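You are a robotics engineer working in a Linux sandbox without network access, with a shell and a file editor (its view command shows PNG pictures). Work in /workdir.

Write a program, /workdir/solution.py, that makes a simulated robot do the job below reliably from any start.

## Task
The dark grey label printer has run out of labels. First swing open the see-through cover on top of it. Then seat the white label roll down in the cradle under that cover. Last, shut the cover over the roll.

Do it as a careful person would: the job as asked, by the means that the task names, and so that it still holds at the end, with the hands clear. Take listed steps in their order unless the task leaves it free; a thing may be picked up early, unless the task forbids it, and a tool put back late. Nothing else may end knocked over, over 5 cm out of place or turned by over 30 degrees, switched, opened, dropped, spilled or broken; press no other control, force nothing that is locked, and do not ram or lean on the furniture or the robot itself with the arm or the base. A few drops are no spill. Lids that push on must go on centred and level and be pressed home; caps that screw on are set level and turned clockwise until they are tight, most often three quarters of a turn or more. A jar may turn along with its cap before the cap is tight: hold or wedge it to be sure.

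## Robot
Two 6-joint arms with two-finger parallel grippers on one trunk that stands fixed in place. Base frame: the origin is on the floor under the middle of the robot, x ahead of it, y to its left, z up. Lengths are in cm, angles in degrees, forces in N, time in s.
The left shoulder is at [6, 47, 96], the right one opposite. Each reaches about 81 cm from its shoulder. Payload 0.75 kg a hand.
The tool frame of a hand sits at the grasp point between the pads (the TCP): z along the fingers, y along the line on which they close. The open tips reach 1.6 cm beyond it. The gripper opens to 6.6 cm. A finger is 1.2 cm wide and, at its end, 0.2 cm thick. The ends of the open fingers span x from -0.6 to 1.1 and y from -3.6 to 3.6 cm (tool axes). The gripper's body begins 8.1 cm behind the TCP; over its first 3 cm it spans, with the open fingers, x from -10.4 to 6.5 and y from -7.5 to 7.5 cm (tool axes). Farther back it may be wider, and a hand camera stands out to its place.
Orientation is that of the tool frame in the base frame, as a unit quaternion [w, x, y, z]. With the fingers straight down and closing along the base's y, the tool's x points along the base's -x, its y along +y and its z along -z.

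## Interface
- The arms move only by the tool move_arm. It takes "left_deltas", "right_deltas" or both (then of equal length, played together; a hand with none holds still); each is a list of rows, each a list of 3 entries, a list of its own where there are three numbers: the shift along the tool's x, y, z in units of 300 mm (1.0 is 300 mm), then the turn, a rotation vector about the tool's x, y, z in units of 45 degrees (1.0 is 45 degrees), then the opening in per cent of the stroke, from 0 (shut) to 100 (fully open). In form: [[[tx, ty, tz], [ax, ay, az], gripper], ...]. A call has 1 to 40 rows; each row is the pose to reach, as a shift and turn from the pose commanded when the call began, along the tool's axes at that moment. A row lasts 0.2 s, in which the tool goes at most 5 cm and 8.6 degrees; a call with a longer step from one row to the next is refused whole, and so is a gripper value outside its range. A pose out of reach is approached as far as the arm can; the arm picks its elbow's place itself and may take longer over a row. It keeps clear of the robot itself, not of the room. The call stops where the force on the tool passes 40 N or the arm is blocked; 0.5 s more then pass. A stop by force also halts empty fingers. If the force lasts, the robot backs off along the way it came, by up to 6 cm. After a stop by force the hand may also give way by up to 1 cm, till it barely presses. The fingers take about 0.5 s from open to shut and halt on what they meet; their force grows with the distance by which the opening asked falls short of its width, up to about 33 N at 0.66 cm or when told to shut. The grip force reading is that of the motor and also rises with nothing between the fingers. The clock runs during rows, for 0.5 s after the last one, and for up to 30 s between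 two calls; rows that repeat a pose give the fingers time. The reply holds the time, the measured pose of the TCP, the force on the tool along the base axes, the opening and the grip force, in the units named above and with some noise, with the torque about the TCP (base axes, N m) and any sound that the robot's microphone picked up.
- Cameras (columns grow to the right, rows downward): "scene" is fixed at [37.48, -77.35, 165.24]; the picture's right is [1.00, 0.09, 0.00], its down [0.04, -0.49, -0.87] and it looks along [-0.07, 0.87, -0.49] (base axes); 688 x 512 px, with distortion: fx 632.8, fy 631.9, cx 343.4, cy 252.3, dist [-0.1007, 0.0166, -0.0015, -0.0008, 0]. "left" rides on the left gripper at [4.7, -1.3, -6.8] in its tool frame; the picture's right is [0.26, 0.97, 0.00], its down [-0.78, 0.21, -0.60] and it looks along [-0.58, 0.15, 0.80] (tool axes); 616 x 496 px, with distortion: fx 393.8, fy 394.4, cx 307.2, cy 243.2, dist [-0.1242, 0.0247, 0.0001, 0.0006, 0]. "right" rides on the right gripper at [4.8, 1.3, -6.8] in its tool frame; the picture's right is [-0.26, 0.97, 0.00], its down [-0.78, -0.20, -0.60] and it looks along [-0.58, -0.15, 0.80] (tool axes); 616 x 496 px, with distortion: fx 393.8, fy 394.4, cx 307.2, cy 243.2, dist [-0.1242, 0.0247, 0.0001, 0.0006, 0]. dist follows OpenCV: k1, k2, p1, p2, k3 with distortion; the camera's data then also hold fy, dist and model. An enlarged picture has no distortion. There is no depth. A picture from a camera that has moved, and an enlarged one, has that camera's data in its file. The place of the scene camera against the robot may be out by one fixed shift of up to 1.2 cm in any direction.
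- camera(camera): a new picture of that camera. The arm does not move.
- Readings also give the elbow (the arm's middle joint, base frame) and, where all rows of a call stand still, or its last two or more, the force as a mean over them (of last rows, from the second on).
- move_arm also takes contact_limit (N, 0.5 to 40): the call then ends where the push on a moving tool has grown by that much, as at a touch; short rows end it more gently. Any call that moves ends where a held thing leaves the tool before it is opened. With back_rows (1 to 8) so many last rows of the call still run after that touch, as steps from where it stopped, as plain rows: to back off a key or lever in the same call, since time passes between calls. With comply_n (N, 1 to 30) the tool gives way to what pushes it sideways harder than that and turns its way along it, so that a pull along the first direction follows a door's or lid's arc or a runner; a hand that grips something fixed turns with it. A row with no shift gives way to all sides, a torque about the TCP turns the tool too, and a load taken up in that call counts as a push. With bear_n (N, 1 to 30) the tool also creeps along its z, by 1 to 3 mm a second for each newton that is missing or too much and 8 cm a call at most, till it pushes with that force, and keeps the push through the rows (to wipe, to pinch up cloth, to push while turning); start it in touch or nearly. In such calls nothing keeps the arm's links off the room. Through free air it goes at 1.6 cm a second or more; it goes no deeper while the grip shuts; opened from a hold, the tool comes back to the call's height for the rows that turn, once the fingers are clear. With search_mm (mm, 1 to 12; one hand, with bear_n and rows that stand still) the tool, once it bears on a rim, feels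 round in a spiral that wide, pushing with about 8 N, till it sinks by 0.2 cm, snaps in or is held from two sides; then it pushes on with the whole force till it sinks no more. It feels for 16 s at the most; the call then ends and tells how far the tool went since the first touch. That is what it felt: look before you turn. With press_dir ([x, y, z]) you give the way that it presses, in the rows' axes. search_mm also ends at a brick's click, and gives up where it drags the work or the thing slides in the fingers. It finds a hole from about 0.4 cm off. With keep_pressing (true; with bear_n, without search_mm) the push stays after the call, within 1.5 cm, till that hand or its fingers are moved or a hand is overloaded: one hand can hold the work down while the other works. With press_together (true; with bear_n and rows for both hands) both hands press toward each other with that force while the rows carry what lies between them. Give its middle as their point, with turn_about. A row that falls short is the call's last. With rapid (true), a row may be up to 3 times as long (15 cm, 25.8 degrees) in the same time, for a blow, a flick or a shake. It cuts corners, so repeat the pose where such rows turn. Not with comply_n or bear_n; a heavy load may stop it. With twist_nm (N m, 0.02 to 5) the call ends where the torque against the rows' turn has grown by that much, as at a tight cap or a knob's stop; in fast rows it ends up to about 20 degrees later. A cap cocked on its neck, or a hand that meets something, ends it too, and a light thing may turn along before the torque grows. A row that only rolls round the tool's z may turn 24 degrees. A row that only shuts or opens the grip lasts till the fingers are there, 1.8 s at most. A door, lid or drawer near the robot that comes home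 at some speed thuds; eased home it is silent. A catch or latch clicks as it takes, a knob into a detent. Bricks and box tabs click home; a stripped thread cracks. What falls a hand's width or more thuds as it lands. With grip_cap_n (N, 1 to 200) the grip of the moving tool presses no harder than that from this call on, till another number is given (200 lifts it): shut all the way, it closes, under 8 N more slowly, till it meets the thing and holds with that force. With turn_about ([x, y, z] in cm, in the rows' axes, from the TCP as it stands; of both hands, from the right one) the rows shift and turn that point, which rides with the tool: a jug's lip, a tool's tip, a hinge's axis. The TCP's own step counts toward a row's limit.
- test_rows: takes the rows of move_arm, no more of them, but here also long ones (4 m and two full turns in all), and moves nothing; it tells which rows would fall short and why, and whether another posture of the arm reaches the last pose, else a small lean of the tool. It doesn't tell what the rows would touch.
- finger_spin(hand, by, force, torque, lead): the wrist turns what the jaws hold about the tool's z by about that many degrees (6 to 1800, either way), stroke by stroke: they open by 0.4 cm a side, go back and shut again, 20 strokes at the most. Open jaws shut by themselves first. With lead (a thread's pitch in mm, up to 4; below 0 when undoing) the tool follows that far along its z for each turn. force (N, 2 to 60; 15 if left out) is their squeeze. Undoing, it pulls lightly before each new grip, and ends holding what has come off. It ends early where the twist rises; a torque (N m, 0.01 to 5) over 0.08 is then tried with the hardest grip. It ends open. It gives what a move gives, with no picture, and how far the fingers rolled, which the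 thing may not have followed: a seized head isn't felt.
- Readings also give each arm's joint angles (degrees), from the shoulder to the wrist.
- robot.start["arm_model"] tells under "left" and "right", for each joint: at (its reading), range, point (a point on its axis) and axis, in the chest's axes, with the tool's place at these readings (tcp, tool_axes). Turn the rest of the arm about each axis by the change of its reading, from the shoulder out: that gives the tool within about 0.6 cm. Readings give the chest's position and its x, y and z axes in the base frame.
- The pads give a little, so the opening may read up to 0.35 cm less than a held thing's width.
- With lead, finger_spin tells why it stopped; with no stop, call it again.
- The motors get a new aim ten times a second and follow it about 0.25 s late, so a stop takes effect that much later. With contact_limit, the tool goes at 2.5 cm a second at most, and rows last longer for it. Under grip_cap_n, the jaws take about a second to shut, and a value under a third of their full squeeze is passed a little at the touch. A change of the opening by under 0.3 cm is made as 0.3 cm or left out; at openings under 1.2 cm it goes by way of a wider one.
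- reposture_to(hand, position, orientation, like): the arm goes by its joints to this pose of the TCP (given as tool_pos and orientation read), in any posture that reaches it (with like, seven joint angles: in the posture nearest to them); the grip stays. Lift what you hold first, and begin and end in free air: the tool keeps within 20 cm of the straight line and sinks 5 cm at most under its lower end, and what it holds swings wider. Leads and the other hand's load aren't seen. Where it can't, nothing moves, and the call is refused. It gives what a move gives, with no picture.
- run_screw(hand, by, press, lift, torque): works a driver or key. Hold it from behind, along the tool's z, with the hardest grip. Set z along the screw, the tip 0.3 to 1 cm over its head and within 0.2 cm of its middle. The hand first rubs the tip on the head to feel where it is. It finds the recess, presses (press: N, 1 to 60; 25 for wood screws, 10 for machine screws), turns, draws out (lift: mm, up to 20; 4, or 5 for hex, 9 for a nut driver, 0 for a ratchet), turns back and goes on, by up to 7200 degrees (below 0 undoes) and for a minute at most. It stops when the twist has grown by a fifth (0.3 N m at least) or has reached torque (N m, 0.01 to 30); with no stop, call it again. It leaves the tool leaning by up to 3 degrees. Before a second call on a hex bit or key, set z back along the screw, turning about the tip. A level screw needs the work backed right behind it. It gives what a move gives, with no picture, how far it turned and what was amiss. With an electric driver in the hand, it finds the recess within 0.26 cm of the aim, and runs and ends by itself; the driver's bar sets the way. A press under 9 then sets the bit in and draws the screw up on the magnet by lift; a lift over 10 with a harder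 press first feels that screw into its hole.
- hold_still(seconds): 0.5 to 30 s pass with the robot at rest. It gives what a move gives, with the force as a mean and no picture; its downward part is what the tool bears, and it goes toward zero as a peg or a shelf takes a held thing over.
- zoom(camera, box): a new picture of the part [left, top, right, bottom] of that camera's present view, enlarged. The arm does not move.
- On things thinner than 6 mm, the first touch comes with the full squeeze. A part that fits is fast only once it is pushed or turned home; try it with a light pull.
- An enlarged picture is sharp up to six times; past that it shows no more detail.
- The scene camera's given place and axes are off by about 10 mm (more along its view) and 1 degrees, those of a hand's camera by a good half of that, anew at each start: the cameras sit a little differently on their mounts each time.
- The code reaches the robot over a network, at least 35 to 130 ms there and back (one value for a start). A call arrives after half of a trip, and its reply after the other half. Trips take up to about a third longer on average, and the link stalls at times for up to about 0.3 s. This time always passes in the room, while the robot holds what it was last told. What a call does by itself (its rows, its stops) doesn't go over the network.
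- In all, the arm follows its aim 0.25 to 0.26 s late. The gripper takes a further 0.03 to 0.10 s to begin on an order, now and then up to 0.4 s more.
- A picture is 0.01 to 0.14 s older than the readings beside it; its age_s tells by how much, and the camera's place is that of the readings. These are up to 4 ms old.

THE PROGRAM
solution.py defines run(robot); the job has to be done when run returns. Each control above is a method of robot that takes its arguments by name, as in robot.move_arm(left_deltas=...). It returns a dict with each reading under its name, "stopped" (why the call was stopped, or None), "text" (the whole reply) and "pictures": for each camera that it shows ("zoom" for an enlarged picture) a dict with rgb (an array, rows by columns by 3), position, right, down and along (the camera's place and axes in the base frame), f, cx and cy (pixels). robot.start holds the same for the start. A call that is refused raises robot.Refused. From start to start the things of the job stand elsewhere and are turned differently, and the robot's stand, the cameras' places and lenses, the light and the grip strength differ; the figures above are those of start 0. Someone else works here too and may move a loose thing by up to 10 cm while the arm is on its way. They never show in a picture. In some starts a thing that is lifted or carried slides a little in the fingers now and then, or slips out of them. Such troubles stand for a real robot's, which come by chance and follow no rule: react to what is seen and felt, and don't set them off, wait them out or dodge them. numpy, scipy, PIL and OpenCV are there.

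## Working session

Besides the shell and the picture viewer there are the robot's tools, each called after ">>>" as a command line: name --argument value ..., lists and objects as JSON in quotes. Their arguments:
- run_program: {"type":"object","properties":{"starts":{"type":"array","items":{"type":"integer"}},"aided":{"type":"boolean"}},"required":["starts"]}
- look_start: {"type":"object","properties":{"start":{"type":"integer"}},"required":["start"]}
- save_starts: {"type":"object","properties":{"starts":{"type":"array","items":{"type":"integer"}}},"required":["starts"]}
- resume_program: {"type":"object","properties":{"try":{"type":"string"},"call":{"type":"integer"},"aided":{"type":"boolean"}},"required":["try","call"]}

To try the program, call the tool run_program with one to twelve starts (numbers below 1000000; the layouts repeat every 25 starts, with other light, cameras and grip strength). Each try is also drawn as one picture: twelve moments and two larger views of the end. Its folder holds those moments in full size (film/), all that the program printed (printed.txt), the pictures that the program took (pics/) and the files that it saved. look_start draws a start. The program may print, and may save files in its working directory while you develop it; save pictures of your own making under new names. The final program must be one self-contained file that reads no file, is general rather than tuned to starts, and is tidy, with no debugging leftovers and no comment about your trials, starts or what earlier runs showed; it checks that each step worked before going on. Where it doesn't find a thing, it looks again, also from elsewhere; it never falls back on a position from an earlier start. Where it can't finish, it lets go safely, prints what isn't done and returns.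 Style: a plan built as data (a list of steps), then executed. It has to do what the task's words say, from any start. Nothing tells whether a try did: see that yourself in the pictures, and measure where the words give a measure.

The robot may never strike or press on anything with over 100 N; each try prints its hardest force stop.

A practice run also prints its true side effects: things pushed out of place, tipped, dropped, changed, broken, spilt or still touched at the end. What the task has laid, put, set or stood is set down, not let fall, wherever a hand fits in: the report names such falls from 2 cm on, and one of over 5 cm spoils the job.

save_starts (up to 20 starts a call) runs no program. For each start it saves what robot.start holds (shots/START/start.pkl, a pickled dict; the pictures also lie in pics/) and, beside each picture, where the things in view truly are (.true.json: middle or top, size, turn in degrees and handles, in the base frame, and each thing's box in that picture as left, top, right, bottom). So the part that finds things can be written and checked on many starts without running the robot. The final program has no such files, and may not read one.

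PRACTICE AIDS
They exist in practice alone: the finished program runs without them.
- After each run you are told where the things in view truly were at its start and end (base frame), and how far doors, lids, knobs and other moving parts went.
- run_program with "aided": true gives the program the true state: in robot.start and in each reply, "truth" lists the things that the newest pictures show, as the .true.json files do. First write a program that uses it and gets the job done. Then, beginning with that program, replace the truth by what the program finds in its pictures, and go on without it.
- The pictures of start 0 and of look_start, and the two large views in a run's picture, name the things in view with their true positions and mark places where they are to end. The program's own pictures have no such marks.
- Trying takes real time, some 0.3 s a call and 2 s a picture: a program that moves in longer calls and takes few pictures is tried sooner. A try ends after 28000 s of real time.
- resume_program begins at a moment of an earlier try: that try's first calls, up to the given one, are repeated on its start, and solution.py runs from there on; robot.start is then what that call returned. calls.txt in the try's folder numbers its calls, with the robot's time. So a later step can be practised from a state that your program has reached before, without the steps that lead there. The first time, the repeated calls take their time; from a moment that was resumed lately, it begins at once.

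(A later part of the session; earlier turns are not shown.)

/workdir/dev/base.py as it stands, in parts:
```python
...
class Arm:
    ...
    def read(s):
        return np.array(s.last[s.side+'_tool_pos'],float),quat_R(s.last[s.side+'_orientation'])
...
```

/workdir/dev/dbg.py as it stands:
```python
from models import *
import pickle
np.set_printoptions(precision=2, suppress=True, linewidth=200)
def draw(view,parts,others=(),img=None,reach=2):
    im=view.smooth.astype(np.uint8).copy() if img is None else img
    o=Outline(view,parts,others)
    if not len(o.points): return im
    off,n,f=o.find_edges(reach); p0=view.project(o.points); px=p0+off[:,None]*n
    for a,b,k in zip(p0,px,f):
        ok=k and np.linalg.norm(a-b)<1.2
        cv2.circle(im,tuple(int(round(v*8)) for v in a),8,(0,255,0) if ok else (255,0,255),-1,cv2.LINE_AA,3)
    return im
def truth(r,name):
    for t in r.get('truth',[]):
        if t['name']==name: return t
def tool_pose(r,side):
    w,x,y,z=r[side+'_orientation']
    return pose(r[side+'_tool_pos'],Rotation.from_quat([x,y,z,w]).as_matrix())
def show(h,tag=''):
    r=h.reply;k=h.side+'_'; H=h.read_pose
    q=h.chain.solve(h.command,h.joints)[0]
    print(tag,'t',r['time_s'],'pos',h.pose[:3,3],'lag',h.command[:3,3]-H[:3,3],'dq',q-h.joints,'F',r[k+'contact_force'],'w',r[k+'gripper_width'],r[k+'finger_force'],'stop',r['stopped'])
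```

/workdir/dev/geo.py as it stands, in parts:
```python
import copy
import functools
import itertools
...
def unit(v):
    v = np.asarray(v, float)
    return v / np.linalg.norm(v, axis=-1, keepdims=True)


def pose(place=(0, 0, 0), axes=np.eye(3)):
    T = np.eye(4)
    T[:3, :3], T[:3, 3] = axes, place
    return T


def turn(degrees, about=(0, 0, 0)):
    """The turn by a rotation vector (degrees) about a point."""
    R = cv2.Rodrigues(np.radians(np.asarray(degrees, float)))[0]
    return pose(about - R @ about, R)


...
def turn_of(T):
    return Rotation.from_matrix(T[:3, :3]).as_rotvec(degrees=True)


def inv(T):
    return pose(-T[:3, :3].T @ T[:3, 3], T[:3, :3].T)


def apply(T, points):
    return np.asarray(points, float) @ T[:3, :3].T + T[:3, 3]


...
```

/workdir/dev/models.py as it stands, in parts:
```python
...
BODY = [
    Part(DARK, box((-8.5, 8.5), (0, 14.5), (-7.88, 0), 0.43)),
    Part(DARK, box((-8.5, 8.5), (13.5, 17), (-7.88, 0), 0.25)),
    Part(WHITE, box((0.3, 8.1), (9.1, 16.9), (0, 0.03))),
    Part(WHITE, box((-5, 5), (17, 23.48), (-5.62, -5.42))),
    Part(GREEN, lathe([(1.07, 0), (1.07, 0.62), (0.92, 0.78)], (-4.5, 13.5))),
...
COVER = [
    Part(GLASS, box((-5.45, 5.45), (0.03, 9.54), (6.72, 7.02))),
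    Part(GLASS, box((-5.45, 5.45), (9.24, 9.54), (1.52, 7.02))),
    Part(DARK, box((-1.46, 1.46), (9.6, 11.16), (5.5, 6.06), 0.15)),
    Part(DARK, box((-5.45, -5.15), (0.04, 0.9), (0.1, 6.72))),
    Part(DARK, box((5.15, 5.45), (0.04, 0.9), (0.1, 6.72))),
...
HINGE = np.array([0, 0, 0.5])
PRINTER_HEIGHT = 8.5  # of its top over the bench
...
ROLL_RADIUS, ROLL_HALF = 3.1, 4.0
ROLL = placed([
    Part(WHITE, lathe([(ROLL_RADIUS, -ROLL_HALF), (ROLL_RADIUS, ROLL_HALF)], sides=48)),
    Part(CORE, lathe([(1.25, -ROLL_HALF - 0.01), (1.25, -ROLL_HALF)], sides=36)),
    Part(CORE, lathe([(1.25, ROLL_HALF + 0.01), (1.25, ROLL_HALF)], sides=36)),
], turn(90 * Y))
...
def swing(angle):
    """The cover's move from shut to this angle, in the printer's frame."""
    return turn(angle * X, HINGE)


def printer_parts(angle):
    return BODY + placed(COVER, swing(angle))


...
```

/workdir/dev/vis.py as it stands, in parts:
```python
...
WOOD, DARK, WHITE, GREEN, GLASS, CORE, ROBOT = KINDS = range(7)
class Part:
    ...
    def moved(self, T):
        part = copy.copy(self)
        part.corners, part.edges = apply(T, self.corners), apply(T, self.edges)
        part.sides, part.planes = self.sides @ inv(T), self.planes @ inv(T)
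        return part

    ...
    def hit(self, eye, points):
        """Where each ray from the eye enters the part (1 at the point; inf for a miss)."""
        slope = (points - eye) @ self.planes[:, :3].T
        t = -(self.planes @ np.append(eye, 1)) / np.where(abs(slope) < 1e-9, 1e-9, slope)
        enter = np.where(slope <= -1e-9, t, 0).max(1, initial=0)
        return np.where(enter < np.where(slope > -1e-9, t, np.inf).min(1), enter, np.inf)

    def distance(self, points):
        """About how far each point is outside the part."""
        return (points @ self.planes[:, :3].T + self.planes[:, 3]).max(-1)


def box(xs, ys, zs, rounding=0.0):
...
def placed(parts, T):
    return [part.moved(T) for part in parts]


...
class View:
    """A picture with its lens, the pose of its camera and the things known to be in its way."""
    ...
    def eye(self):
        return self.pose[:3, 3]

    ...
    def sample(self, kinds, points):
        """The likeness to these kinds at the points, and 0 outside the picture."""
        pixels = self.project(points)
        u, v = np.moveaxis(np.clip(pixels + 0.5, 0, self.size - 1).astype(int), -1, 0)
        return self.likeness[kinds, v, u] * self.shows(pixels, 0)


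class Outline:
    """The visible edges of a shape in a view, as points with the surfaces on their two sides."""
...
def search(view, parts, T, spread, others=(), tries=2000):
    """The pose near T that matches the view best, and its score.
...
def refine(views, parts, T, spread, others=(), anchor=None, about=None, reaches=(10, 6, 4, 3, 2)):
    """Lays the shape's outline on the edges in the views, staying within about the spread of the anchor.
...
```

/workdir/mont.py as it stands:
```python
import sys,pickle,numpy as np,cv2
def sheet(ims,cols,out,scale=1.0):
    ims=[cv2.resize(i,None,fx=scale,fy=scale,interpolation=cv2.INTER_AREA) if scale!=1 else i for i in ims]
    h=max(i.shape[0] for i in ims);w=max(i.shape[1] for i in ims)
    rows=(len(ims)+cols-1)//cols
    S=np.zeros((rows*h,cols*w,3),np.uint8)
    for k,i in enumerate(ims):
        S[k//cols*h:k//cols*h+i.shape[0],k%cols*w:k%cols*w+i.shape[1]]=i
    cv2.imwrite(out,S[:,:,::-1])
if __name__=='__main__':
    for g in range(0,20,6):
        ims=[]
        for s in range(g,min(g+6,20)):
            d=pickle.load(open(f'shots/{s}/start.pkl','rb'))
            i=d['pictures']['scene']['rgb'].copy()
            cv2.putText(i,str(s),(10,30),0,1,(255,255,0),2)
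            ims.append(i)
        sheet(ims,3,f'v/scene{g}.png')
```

View /workdir/start0/pics/000_scene.png

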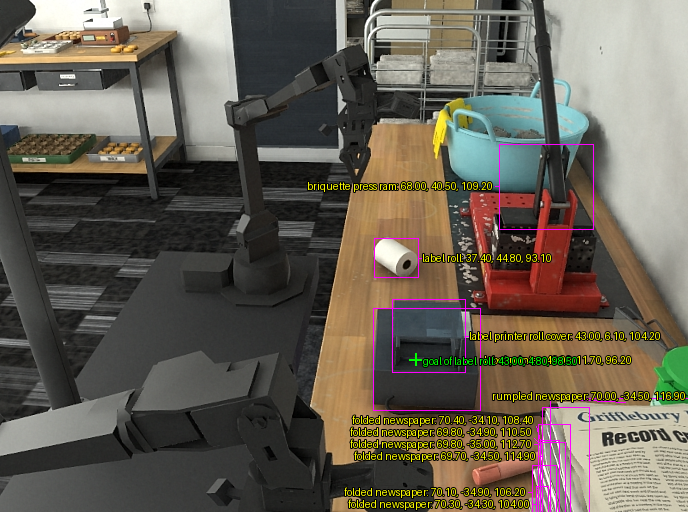

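```bash
cd /workdir; ls runs/012_start8 runs/012_start8/film runs/012_start8/pics | head -80; cat shots/0/pics/000_scene.true.json | python3 -c "
import json,sys
d=json.load(sys.stdin)
for t in d['things']: print(t)
print({k:v for k,v in d.items() if k!='things'})
"; cat runs/012_start8/printed.txt | tail -30
```

```text
runs/012_start8:
cal.pkl
calls.txt
film
film.png
pics
printed.txt
solution.py

runs/012_start8/film:
00_0s.png
01_20s.png
02_36s.png
03_55s.png
04_67s.png
05_71s.png
06_76s.png
07_79s.png
08_89s.png
09_93s.png
10_95s.png
11_98s.png

runs/012_start8/pics:
000_left.json
000_left.png
000_right.json
000_right.png
000_scene.json
000_scene.png
003_left.json
003_left.png
005_left.json
005_left.png
008_left.json
008_left.png
012_left.json
012_left.png
014_left.json
014_left.png
017_left.json
017_left.png
027_scene.json
027_scene.png
031_scene.json
031_scene.png
037_scene.json
037_scene.png
039_scene.json
039_scene.png
041_scene.json
041_scene.png
043_scene.json
043_scene.png
045_scene.json
045_scene.png
047_scene.json
047_scene.png
049_scene.json
049_scene.png
051_scene.json
051_scene.png
056_scene.json
056_scene.png
058_scene.json
058_scene.png
060_scene.json
060_scene.png
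062_scene.json
062_scene.png
064_scene.json
064_scene.png
066_scene.json
066_scene.png
068_scene.json
068_scene.png
070_scene.json
070_scene.png
072_scene.json
072_scene.png
{'name': 'label printer roll cover', 'centre': [43.0, 6.1, 104.2], 'handles': [[43.0, 10.6, 104.3]], 'moves': 'turns', 'axis': [1.0, 0.0, 0.0], 'pivot': [43.0, 0.0, 99.0], 'now': -0.0, 'shut_open': [0.0, 90.0], 'box': [392, 299, 465, 372]}
{'name': 'label roll', 'centre': [37.4, 44.8, 93.1], 'size': [8.0, 6.2, 6.2], 'yaw': -50.0, 'tilt': 0, 'foot_top_z': [90.0, 96.2], 'box': [374, 238, 418, 277]}
{'name': 'label printer roll cradle', 'top': [43.0, 4.8, 98.5], 'size': [8.4, 6.0], 'yaw': -180.0}
{'name': 'label printer print button', 'centre': [38.5, 13.5, 98.8], 'handles': [[38.5, 13.5, 99.3]], 'moves': 'slides', 'axis': [0.0, 0.0, -1.0], 'now': -0.0, 'shut_open': [0.0, 0.4]}
{'name': 'label printer', 'centre': [43.0, 11.7, 96.2], 'size': [17.0, 23.5, 12.5], 'yaw': -180.0, 'tilt': 0, 'foot_top_z': [90.0, 102.5], 'box': [373, 308, 480, 410]}
{'name': 'briquette press ram', 'centre': [68.0, 40.5, 109.2], 'moves': 'slides', 'axis': [0.0, 0.0, -1.0], 'now': 0.0, 'shut_open': [-0.2, 5.0], 'box': [499, 144, 593, 229]}
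{'name': 'folded newspaper', 'centre': [69.7, -34.5, 114.9], 'size': [18.8, 28.8, 2.2], 'yaw': -90.0, 'tilt': 0, 'foot_top_z': [113.8, 116.0], 'box': [542, 407, 589, 520]}
{'name': 'folded newspaper', 'centre': [69.8, -35.0, 112.7], 'size': [18.8, 28.8, 2.2], 'yaw': 88.0, 'tilt': 0, 'foot_top_z': [111.6, 113.8], 'box': [538, 424, 570, 520]}
{'name': 'folded newspaper', 'centre': [69.8, -34.9, 110.5], 'size': [18.8, 28.8, 2.2], 'yaw': -92.0, 'tilt': 0, 'foot_top_z': [109.4, 111.7], 'box': [538, 442, 565, 520]}
{'name': 'rumpled newspaper', 'centre': [69.0, -56.5, 104.6], 'size': [17.6, 27.0, 3.5], 'yaw': -90.0, 'tilt': 0, 'foot_top_z': [102.9, 106.4]}
{'name': 'rumpled newspaper', 'centre': [70.0, -34.5, 116.9], 'size': [17.6, 27.0, 1.6], 'yaw': -87.0, 'tilt': 0, 'foot_top_z': [116.0, 117.7], 'box': [550, 398, 701, 519]}
{'name': 'folded newspaper', 'centre': [69.5, -56.6, 101.8], 'size': [18.8, 28.8, 2.2], 'yaw': -90.0, 'tilt': 0, 'foot_top_z': [100.7, 102.9]}
{'name': 'folded newspaper', 'centre': [70.1, -34.9, 106.2], 'size': [18.8, 28.8, 2.2], 'yaw': -88.0, 'tilt': 0, 'foot_top_z': [105.1, 107.3], 'box': [532, 465, 556, 520]}
{'name': 'folded newspaper', 'centre': [70.4, -34.1, 108.4], 'size': [18.8, 28.8, 2.2], 'yaw': 90.0, 'tilt': 0, 'foot_top_z': [107.3, 109.5], 'box': [540, 440, 559, 520]}
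{'name': 'folded newspaper', 'centre': [70.3, -34.3, 104.0], 'size': [18.8, 28.8, 2.2], 'yaw': -92.0, 'tilt': 0, 'foot_top_z': [102.9, 105.1], 'box': [536, 486, 548, 520]}
{'name': 'folded newspaper', 'centre': [69.6, -57.1, 99.6], 'size': [18.8, 28.8, 2.2], 'yaw': -88.0, 'tilt': 0, 'foot_top_z': [98.5, 100.7]}
{'time_s': 0.0}
mount 0.5212216616349659 0.9868421052631579 [ 0.12 -0.29  0.55] [ 4.91 -1.16 -6.65]
[0.12 0.04 0.09 0.06 0.04 0.08 0.06] [ 0.76 -0.03 -0.38 -2.39 -2.12 -5.29 -0.01  0.04  0.11 -0.03 -0.    0.06 -0.03  0.3  -0.04 -0.93 -0.2  -0.1 ]
pry err [-0.23 -0.21  0.33] F [ 1.6 -8.  -6.3] cover 6.7 [48.0, 6.8, 96.2] 180.0   
open err [ 0.04  0.07 -0.31] F [-8.6 23.  -1.3] cover 89.1 [48.0, 6.8, 96.2] 180.0   
a88 err [-0.07 -0.18 -0.62] F [ 12.8 -33.5  -1.5] cover 84.4 [48.0, 6.8, 96.2] 180.0   
a78 err [-0.2  -0.35 -0.36] F [ 10.7 -31.   -0.3] cover 75.7 [48.0, 6.8, 96.2] 180.0   
a65 err [-0.27 -0.4  -0.3 ] F [ 10.1 -28.5   1. ] cover 62.9 [48.0, 6.8, 96.2] 180.0   
a50 err [-0.23 -0.35 -0.1 ] F [  8.9 -25.5  -1.1] cover 48.1 [48.0, 6.8, 96.2] 180.0   
a35 err [-0.24 -0.21  0.08] F [  9.1 -22.6   0. ] cover 34.6 [48.0, 6.8, 96.2] 180.0   
a20 err [-0.12 -0.29  0.11] F [  6.8 -21.   -1.2] cover 20.4 [48.0, 6.8, 96.2] 180.0   
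a10 err [-0.1  -0.18  0.18] F [  7.9 -20.1  -1.3] cover 11.3 [48.0, 6.8, 96.2] 180.0   
a5 err [-0.11 -0.18  0.19] F [  8.5 -19.   -1.9] cover 7.0 [48.0, 6.8, 96.2] 180.0   
[ 46.46  30.53  41.05  -2.29  75.73 -77.43]
h2 err [0.09 0.09 2.06] F [ 19.9 -21.7   9.8] cover 7.0 [48.0, 6.8, 96.2] 180.0   
h0 err [0.04 0.17 0.54] F [ 17.4 -16.5   9.5] cover 2.6 [48.0, 6.8, 96.2] 180.0   
h-1 err [0.02 0.18 0.48] F [ 10.5 -12.1   9. ] cover 2.4 [48.0, 6.8, 96.2] 180.0   
h-2 err [0.03 0.23 0.44] F [ 13.1 -12.8  14.3] cover 2.2 [48.0, 6.8, 96.2] 180.0   
h-3 err [-0.01  0.29  0.39] F [ 14.  -12.9  18.9] cover 1.9 [48.0, 6.8, 96.2] 180.0   
h-4 err [-0.02  0.3   0.36] F [ 10.8 -10.4  21.3] cover 1.8 [48.0, 6.8, 96.2] 180.0   
h-5 err [-0.02  0.36  0.3 ] F [ 8.7 -8.1 25. ] cover 1.7 [48.0, 6.8, 96.2] 180.0   
h-6 err [-0.01  0.55  0.01] F [ 5.1 -4.1 29.5] cover 0.1 [48.0, 6.8, 96.2] 180.0 {'heard': 'click'}  ['heard: click']
up err [-0.12  0.62  0.02] F [-17.3  19.4 -14.3] cover -0.0 [48.0, 6.8, 96.2] 180.0   
```

View /workdir/runs/012_start8/film.png

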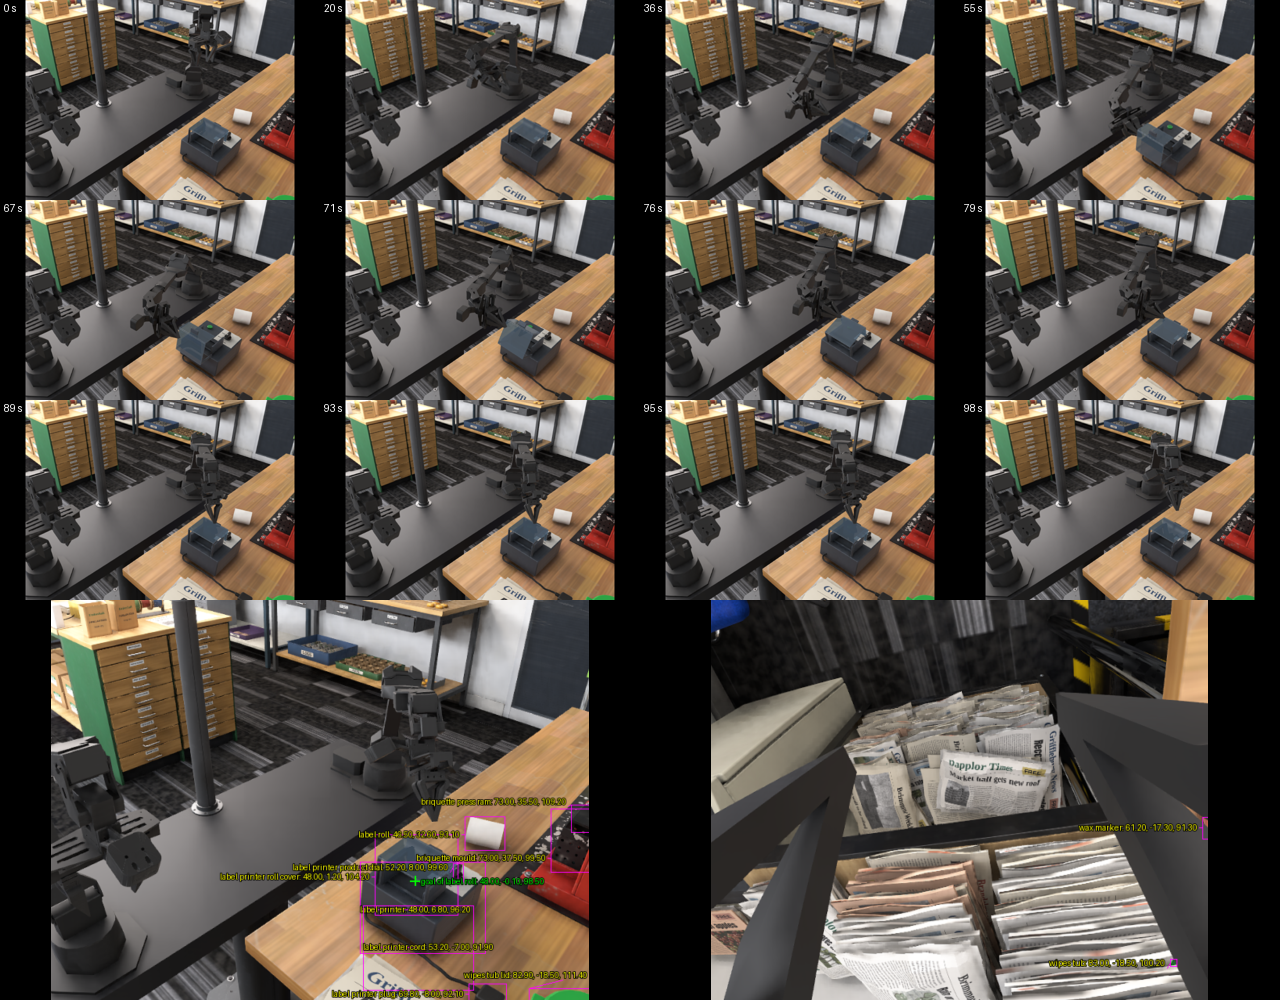

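```bash
cd /workdir; python3 -c "
from mont import sheet
import cv2
ims=[cv2.imread(f'runs/012_start8/pics/{n}_left.png')[:,:,::-1] for n in ('003','005','008','012','014','017')]
sheet(ims,3,'v/a.png',0.8)
"
```

```text
(no output)
```

View /workdir/v/a.png

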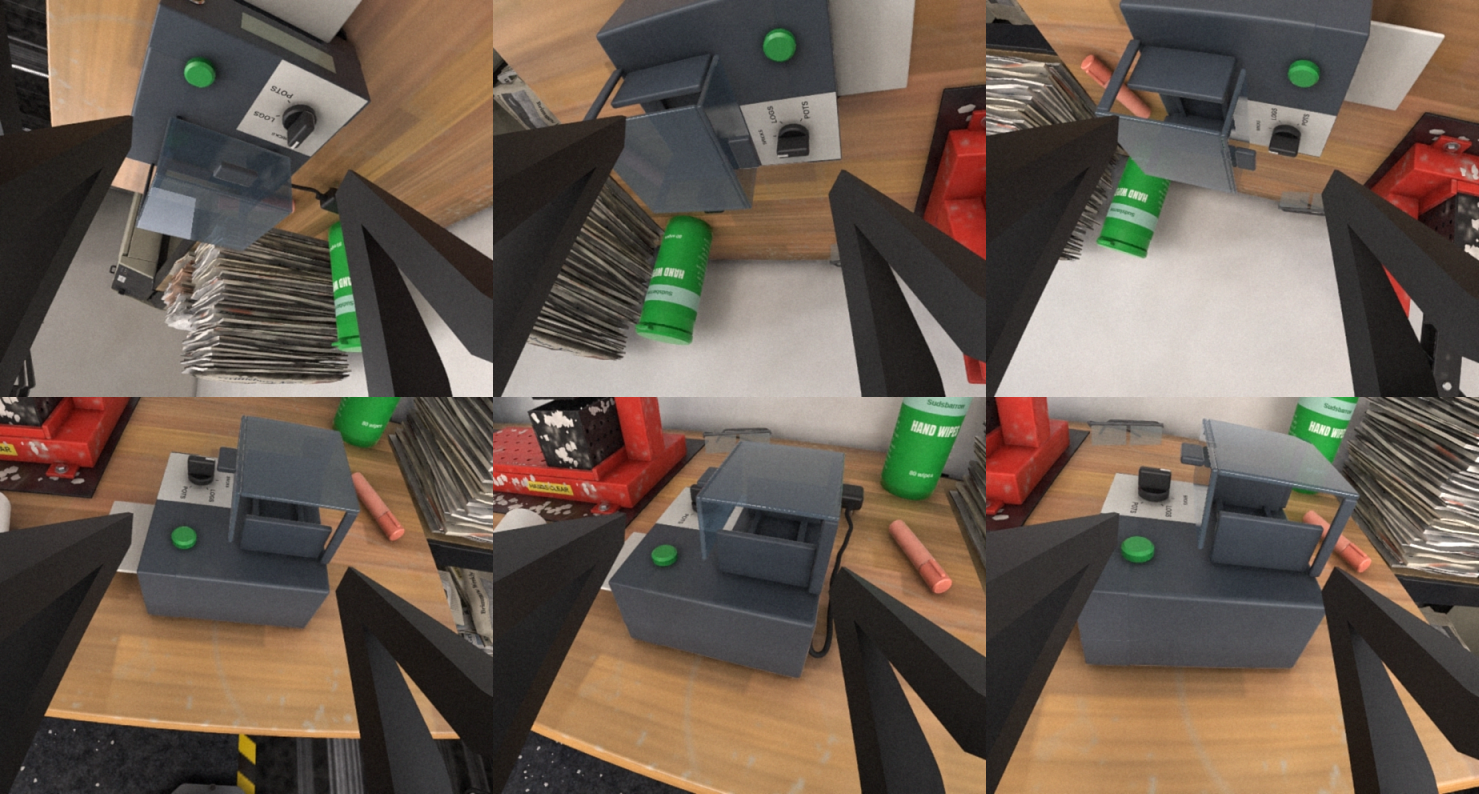

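```bash
cd /workdir; head -c 1500 runs/012_start8/calls.txt; echo; cat runs/012_start8/pics/003_left.json | head -c 1500; echo; python3 -c "
import pickle,numpy as np
d=pickle.load(open('shots/0/start.pkl','rb'))
print(d.keys()); print(d['arm_model']['left']); print({k:v for k,v in d.items() if 'allow' in k})
print(d['text'])
"
```

```text
1 5.4 s move_arm
2 5.5 s camera
3 9.5 s move_arm
4 9.6 s camera
5 12.2 s move_arm
6 12.3 s camera
7 19.5 s move_arm
8 21.3 s move_arm
9 21.4 s camera
10 24.0 s move_arm
11 24.1 s camera
12 27.7 s move_arm
13 27.8 s camera
14 36.4 s move_arm
15 38.2 s move_arm
16 39.8 s move_arm
17 40.8 s move_arm
18 41.8 s move_arm
19 42.8 s move_arm
20 44.6 s move_arm
21 44.7 s camera
22 46.5 s move_arm
23 54.9 s move_arm
24 55.0 s camera
25 57.6 s move_arm
26 63.5 s move_arm
27 65.5 s move_arm
28 66.9 s move_arm
29 67.0 s camera
30 68.6 s move_arm
31 68.7 s camera
32 70.5 s move_arm
33 70.6 s camera
34 72.4 s move_arm
35 72.5 s camera
36 74.3 s move_arm
37 74.4 s camera
38 76.2 s move_arm
39 76.3 s camera
40 78.0 s move_arm
41 78.0 s camera
42 79.3 s move_arm
43 79.4 s camera
44 80.7 s move_arm
45 84.7 s move_arm
46 86.9 s move_arm
47 87.0 s camera
48 88.9 s move_arm
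49 89.0 s camera
50 90.2 s move_arm
51 90.3 s camera
52 91.5 s move_arm
53 91.5 s camera
54 92.8 s move_arm
55 92.8 s camera
56 94.1 s move_arm
57 94.2 s camera
58 95.4 s move_arm
59 95.4 s camera
60 96.6 s move_arm
61 96.7 s camera
62 98.1 s move_arm
63 98.2 s camera

{"position": [41.04, 23.12, 118.16], "right": [0.8632, 0.4901, -0.1209], "down": [0.3584, -0.4263, 0.8306], "along": [0.3556, -0.7603, -0.5437], "f": 393.8, "cx": 307.2, "cy": 243.2, "fy": 394.4, "dist": [-0.1242, 0.0247, 0.0001, 0.0006, 0], "model": "radial", "age_s": 0.051}
dict_keys(['stopped', 'text', 'time_s', 'left_tool_pos', 'left_orientation', 'left_contact_force', 'left_torque', 'left_gripper_width', 'left_finger_force', 'left_joint angles', 'left_elbow', 'right_tool_pos', 'right_orientation', 'right_contact_force', 'right_torque', 'right_gripper_width', 'right_finger_force', 'right_joint angles', 'right_elbow', 'chest position', 'chest axes', 'pictures', 'arm_model'])
{'at': [36.55, -3.57, 0.0, 64.18, -0.01, 120.0, 36.45], 'range': [[-175.0, 175.0], [-104.0, 70.0], [0.0, 0.0], [2.0, 178.0], [-175.0, 175.0], [-105.0, 126.0], [-175.0, 175.0]], 'point': [[6.0, 47.0, -4.8], [6.0, 47.0, 0.0], [6.0, 47.0, 0.0], [9.27, 44.57, 30.31], [23.27, 34.2, 40.13], [30.27, 29.01, 45.04], [30.18, 29.08, 34.56]], 'axis': [[0.0, 0.0, -1.0], [0.5955, 0.8034, 0.0], [0.0, 0.0, 0.0], [0.5955, 0.8034, 0.0], [-0.6999, 0.5188, -0.4908], [0.5954, 0.8034, 0.0002], [0.0083, -0.0064, 0.9999]], 'slides': [False, False, False, False, False, False, False], 'tcp': [30.11, 29.14, 25.06], 'tool_axes': [[-1.0, 0.0008, 0.0075], [0.0009, 1.0, 0.0064], [-0.0075, 0.0064, -1.0]]}
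{}
time_s: 0.0
left_tool_pos: [30.1, 29.13, 121.07]
left_orientation: [-0.003, 0.0, 1.0, 0.003]
left_contact_force: [0.8, 0.7, -0.5]
left_torque: [-0.02, -0.02, 0.01]
left_gripper_width: 6.6
left_finger_force: 0.1
left_joint angles: [36.5, -3.6, 0.0, 64.2, 0.0, 120.0, 36.4]
left_elbow: [9.3, 44.61, 126.3]
right_tool_pos: [30.06, -47.02, 115.81]
right_orientation: [-0.004, 0.003, 1.0, 0.001]
right_contact_force: [-0.3, -0.2, -0.4]
right_torque: [-0.01, -0.02, 0.0]
right_gripper_width: 6.6
right_finger_force: 0.0
right_joint angles: [-0.1, -19.2, 0.0, 90.8, 0.1, 108.9, 0.1]
right_elbow: [1.69, -47.02, 126.28]
chest position: [0.01, -0.01, 96.0]
chest axes: [[1.0, 0.0, 0.0], [0.0, 1.0, 0.0], [0.0, 0.0, 1.0]]
```

```bash
cd /workdir; python3 -c "
import pickle,json,numpy as np,cv2
from mont import sheet
ims=[]
for s in range(20):
    d=pickle.load(open(f'shots/{s}/start.pkl','rb')); p=d['pictures']['scene']
    th={t['name']:t for c in ('scene','left') for t in json.load(open(f'shots/{s}/pics/000_{c}.true.json'))['things']}
    P=np.array(th['label printer roll cover']['pivot']); r=th['label roll']
    print(s,np.round(p['position'],0),round(p['f']),'P',P[:2],'roll rel',np.round(np.array(r['centre'])-P,1)[:2],r['yaw'], d['left_tool_pos'])
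    i=p['rgb'][150:,200:].copy(); cv2.putText(i,str(s),(10,30),0,1,(255,255,0),2); ims.append(i)
sheet(ims,5,'v/a.png',0.62)
"
```

```text
0 [ 37. -77. 165.] 633 P [43.  0.] roll rel [-5.6 44.8] -50.0 [30.1, 29.13, 121.07]
1 [ 56. -55. 182.] 633 P [48.  0.] roll rel [-12.3  30.7] -27.0 [28.91, 20.56, 121.02]
2 [ 72. -51. 179.] 633 P [48. -5.] roll rel [-12.1  42.1] 127.0 [28.37, 21.17, 121.06]
3 [ 14. -71. 169.] 505 P [48.  0.] roll rel [-4.1 44. ] 59.0 [29.74, 19.36, 121.01]
4 [ 69. -42. 184.] 633 P [43.  0.] roll rel [-6.2 32.1] -122.0 [29.17, 20.1, 121.06]
5 [ 84.  44. 180.] 550 P [48.  0.] roll rel [-1.5 41.9] -169.0 [29.33, 19.95, 121.08]
6 [ -4. -89. 193.] 633 P [48. -5.] roll rel [-12.4  39.5] 73.0 [30.04, 47.03, 115.83]
7 [ 80. -39. 179.] 633 P [43.  0.] roll rel [-8.4 37.1] 57.0 [29.39, 19.82, 121.02]
8 [ 82. -63. 163.] 632 P [48. -5.] roll rel [-1.5 37.6] -159.0 [30.12, 18.75, 121.03]
9 [ 76.  47. 176.] 525 P [48.  0.] roll rel [ 2.1 33.5] -172.0 [27.59, 22.27, 121.07]
10 [ 76.  49. 180.] 527 P [43.  0.] roll rel [ 0.3 41.8] 113.0 [28.13, 21.57, 121.05]
11 [ 86.  26. 180.] 553 P [48. -5.] roll rel [ 3.8 34.5] -7.0 [29.96, 19.02, 121.01]
12 [ 81.  41. 175.] 546 P [43. -5.] roll rel [ 0.8 38.9] 42.0 [30.36, 18.29, 120.9]
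13 [ 77. -42. 186.] 633 P [43.  0.] roll rel [-0.7 45.8] 160.0 [29.8, 29.43, 121.09]
14 [ 81.  39. 182.] 623 P [48.  0.] roll rel [-12.1  42. ] -34.0 [28.99, 20.3, 121.07]
15 [ 76.  50. 168.] 572 P [48.  0.] roll rel [-8.2 32.7] -12.0 [30.21, 18.65, 121.0]
16 [ 82.  27. 187.] 588 P [43.  0.] roll rel [-2.5 40.8] -149.0 [29.68, 19.42, 121.0]
17 [ 86.  41. 180.] 559 P [48. -5.] roll rel [-2.  46.1] -115.0 [30.28, 18.49, 120.89]
18 [ 59. -50. 186.] 633 P [43.  5.] roll rel [-10.8  39.9] 31.0 [31.04, 28.14, 121.09]
19 [ 60. -75. 164.] 633 P [48.  0.] roll rel [ 1.6 33.4] 153.0 [27.72, 22.09, 121.05]
```

View /workdir/v/a.png

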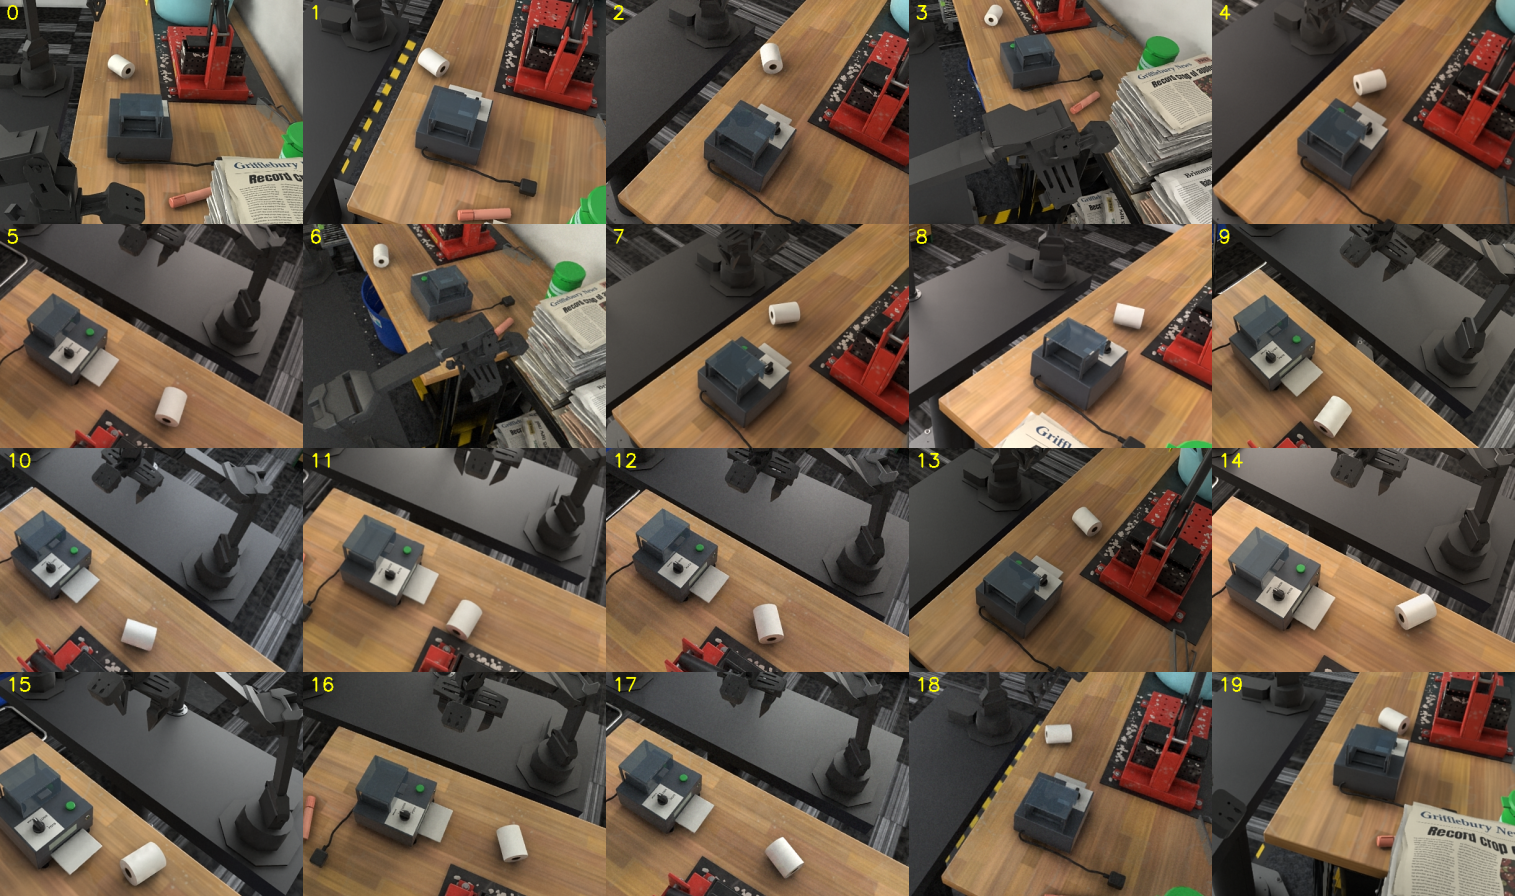

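```bash
cd /workdir/dev; mkdir -p old; mv ex*.py t[0-9]*.py r[12].py ba.py base.py kin.py *.pkl old/; rm old/*.pkl
python3 - <<'EOF'
import re
s=open('geo.py').read()
s=s.replace("import copy\n","import collections\nimport copy\n")
s+='''

def bearing(v):
    return np.degrees(np.arctan2(v[1], v[0]))


def upright(T, about=(0, 0, 0)):
    """The pose with its z axis set plumb, turned about one of its points."""
    return pose(apply(T, about)) @ turn(bearing(T[:3, 0]) * Z) @ pose(np.negative(about))
'''
open('geo.py','w').write(s)
EOF
cat > see.py <<'EOF'
from models import *

# ---------------------------------------------------------------- finding things

WORK_AREA = (22, 64), (-30, 66)  # the part of the bench that the arm can work on
BENCH_GUESS = 90.0
ON_BENCH = np.array([1.5, 1.5, 8.0, 3.0, 3.0, 1.5])
ROLL_SPREAD = np.array([0.0, 3.0, 8.0, 1.0, 1.0, 0.5])
STILL = np.eye(4)[None]


def grid(xs, ys, step, z):
    return box(np.arange(xs[0], xs[1] + 0.1, step), np.arange(ys[0], ys[1] + 0.1, step), (z,))


def scan_for_printer(view, bench, angle):
    """Looks for the printer all over the work area; gives its pose or None."""
    parts, shifts = printer_parts(angle), np.array([pose(p) for p in grid((-6, 6), (-6, 6), 1.5, 0)])
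    best = []
    for place, yaw in itertools.product(grid((30, 58), (-26, 44), 14, bench + PRINTER_HEIGHT), (-25, 0, 25)):
        T = pose(place) @ turn(yaw * Z)
        score = Outline(view, placed(parts, T), margin=-60).score(shifts, depths=(0.8, 1.6))
        best.append((score.max(), shifts[score.argmax()] @ T))
    best.sort(key=lambda row: -row[0])
    T, score = max((search(view, parts, T, ON_BENCH) for _, T in best[:3]), key=lambda row: row[1])
    return refine([view], parts, T, ON_BENCH)[0] if score > 0.45 else None


def cover_angle(views, printer, others=()):
    """How far the cover is open, and the share of its outline that fits."""
    others = placed(BODY, printer) + list(others)
    rated = []
    for angle in np.arange(0, 93, 4):
        T, share = refine(views, COVER, printer @ swing(angle), [3, 0, 0, 0, 0, 0], others, about=HINGE, reaches=(6, 3))
        rated.append((turn_of(inv(printer) @ T)[0], share))
    return max(rated, key=lambda row: row[1])


def scan_for_roll(view, levels, area=WORK_AREA):
    """Looks for the roll, lying or standing on any of these levels; gives its likely poses, best first."""
    ball = 2.2 * unit(box((-1, 0, 1), (-1, 0, 1), (-1, 0, 1))[np.arange(27) != 13])
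    found = []
    for level in levels:
        places = grid(*area, 1.0, level + ROLL_RADIUS)
        barred = np.any([(part.hit(view.eye, places) < 1) | (part.distance(places) < 2) for part in view.others], axis=0)
        merit = view.sample(WHITE, places[:, None] + ball).mean(1) - 0.7 * view.sample(WHITE, places[:, None] + 3.2 * ball).mean(1)
        merit[barred] = 0
        for _ in range(4):
            place = places[merit.argmax()]
            if merit.max() < 0.2:
                break
            merit[np.linalg.norm(places - place, axis=1) < 6] = 0
            guesses = [pose(place) @ turn(yaw * Z) for yaw in range(0, 180, 22)]
            guesses.append(pose(place + (ROLL_HALF - ROLL_RADIUS) * Z) @ turn(90 * Y))
            tried = [search(view, ROLL, guess, ROLL_SPREAD, tries=400)[0] for guess in guesses]
            tried = [refine([view], ROLL, T, ROLL_SPREAD, reaches=(5, 3, 2)) for T in tried]
            found.append(max(((roll_likeness(view, T) + share, T) for T, share in tried), key=lambda row: row[0]))
    return [(T, merit) for merit, T in sorted(found, key=lambda row: -row[0]) if merit > 0.7]


def roll_likeness(view, T):
    """How well the roll at this pose matches the view, less for what can't be seen of it."""
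    outline = Outline(view, placed(ROLL, T))
    whole = len(ROLL[0].moved(T).outline(view.eye, 5 / view.focal[0])[0])
    return outline.score(STILL)[0] * min(1, 1.3 * np.sum(outline.front == WHITE) / whole)
EOF
cat > t11.py <<'EOF'
import sys,json,time
from see import *
from dbg import *
for s in range(20):
    d=pickle.load(open(f'../shots/{s}/start.pkl','rb'))
    th={}
    for c in ('scene','left'):
        for t in json.load(open(f'../shots/{s}/pics/000_{c}.true.json'))['things']: th[t['name']]=t
    r=th['label roll']; P=np.array(th['label printer roll cover']['pivot'])-HINGE
    v=View(d['pictures']['scene']); t0=time.time()
    T=scan_for_printer(v,90,0); t1=time.time()
    a=cover_angle([v],T); t2=time.time()
    Pw=upright(T); v.pose=Pw@inv(T)@v.pose; v.others=placed(printer_parts(0),Pw)
    c=scan_for_roll(v,[Pw[2,3]-8.5]); R=c[0][0]; t3=time.time()
    e=apply(pose(P)@inv(Pw),R[:3,3])-r['centre']; ya=(np.degrees(np.arctan2(R[1,0],R[0,0]))-r['yaw']+90)%180-90
    print(s,T[:3,3]-P,turn_of(T),'cover %.1f %.2f'%a,'roll',np.array([m for _,m in c]),e,'%.1f'%ya,'t %.1f %.1f %.1f'%(t1-t0,t2-t1,t3-t2))
EOF
export OMP_NUM_THREADS=1; python3 t11.py
```

```text
0 [0.86 1.69 1.35] [ 0.7  -0.73 -0.26] cover -0.1 1.00 roll [1.77 1.74 0.77 0.73] [-0.05 -1.06  0.78] -0.6 t 1.5 0.2 1.4
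1 [1.8  0.97 0.37] [ 0.1   0.03 -0.03] cover 8.2 0.94 roll [1.77 0.79] [-0.04  0.28 -0.34] 0.5 t 1.5 0.2 1.2
2 [0.93 0.43 0.51] [-0.08  0.11 -0.8 ] cover 0.2 0.95 roll [1.87 0.75] [ 0.05 -0.19  0.21] 0.8 t 1.6 0.2 1.3
3 [-1.19  0.99  0.53] [ 0.04 -0.67  0.1 ] cover -0.2 0.90 roll [1.92 1.9 ] [-0.29 -1.24  1.11] 0.9 t 1.2 0.2 1.2
4 [-0.87 -1.03  0.75] [0.24 0.45 0.56] cover 0.0 0.89 roll [1.82 1.82] [ 0.12 -0.21  0.17] 1.1 t 1.6 0.2 1.3
5 [ 0.48  1.04 -0.21] [ 0.35 -0.54  0.3 ] cover -0.2 1.00 roll [1.67 1.67 0.71] [ 0.17 -0.01 -0.07] -0.2 t 1.6 0.2 1.3
6 [0.5  0.03 1.75] [ 0.13 -1.15  0.24] cover 0.5 0.97 roll [1.95 1.95 0.82] [-0.38 -1.29  1.02] -0.9 t 1.2 0.2 1.2
7 [ 1.95  1.54 -1.85] [ 0.91 -0.75 -0.01] cover -0.2 1.00 roll [1.81 0.89 0.88] [ 0.22 -0.32  0.37] -0.9 t 1.6 0.2 1.3
8 [ 0.32 -1.97  0.16] [-0.41  0.55 -0.27] cover 1.6 0.93 roll [1.92 1.17 1.07 1.01] [ 0.12  0.14 -0.47] -2.8 t 1.5 0.2 1.4
9 [ 1.99  0.86 -0.06] [ 0.57 -0.68 -0.54] cover 0.9 1.00 roll [1.86 1.86] [0.31 0.14 0.81] -1.4 t 1.6 0.2 1.2
10 [ 3.58 -1.7   0.43] [ 0.07 -1.26  0.78] cover 1.1 1.00 roll [1.91 0.8 ] [-0.03 -0.04 -0.44] 0.7 t 1.6 0.2 1.2
11 [-0.16 -1.24  1.04] [-0.68  0.21  0.67] cover 0.0 1.00 roll [1.57 1.53] [ 0.02 -0.04 -0.29] -0.3 t 1.7 0.2 1.3
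12 [-1.7   0.09  0.5 ] [0.42 0.82 0.02] cover 0.8 1.00 roll [1.59 1.58 0.86] [-0.33 -0.09 -0.95] -0.6 t 1.7 0.2 1.3
13 [-0.99 -0.65  0.11] [-0.1   0.48  0.52] cover -0.2 1.00 roll [1.7 1.7] [-0.05  0.19 -0.35] -0.4 t 1.6 0.2 1.3
14 [-1.95 -0.8   1.28] [-0.43  0.78  0.53] cover -0.1 1.00 roll [1.73 0.71] [-0.03  0.06 -0.17] 0.7 t 1.7 0.2 1.1
15 [1.84 0.81 1.71] [ 0.28 -0.73 -0.82] cover 0.3 1.00 roll [1.77 1.75 0.71] [0.11 0.06 0.16] -1.0 t 1.5 0.2 1.5
16 [0.39 1.69 0.36] [ 0.47  0.24 -0.  ] cover 0.2 1.00 roll [1.88 1.32] [ 0.16 -0.01  0.36] 0.4 t 1.8 0.2 0.7
17 [1.1  1.62 1.39] [ 0.53 -0.59 -0.31] cover 0.1 0.90 roll [1.86 0.84] [ 0.03  0.02 -0.24] -0.5 t 1.6 0.2 1.3
18 [ 0.57 -0.97 -0.31] [-0.19 -0.28  0.74] cover 68.7 0.77 roll [1.97 1.62] [ 0.25 -0.66  0.56] 2.2 t 1.5 0.2 1.2
19 [-0.76  0.1   0.15] [-0.18 -0.34  0.73] cover 0.1 0.95 roll [1.6  0.96 0.72] [-0.72  1.28 -0.38] 21.8 t 1.4 0.2 1.5
```

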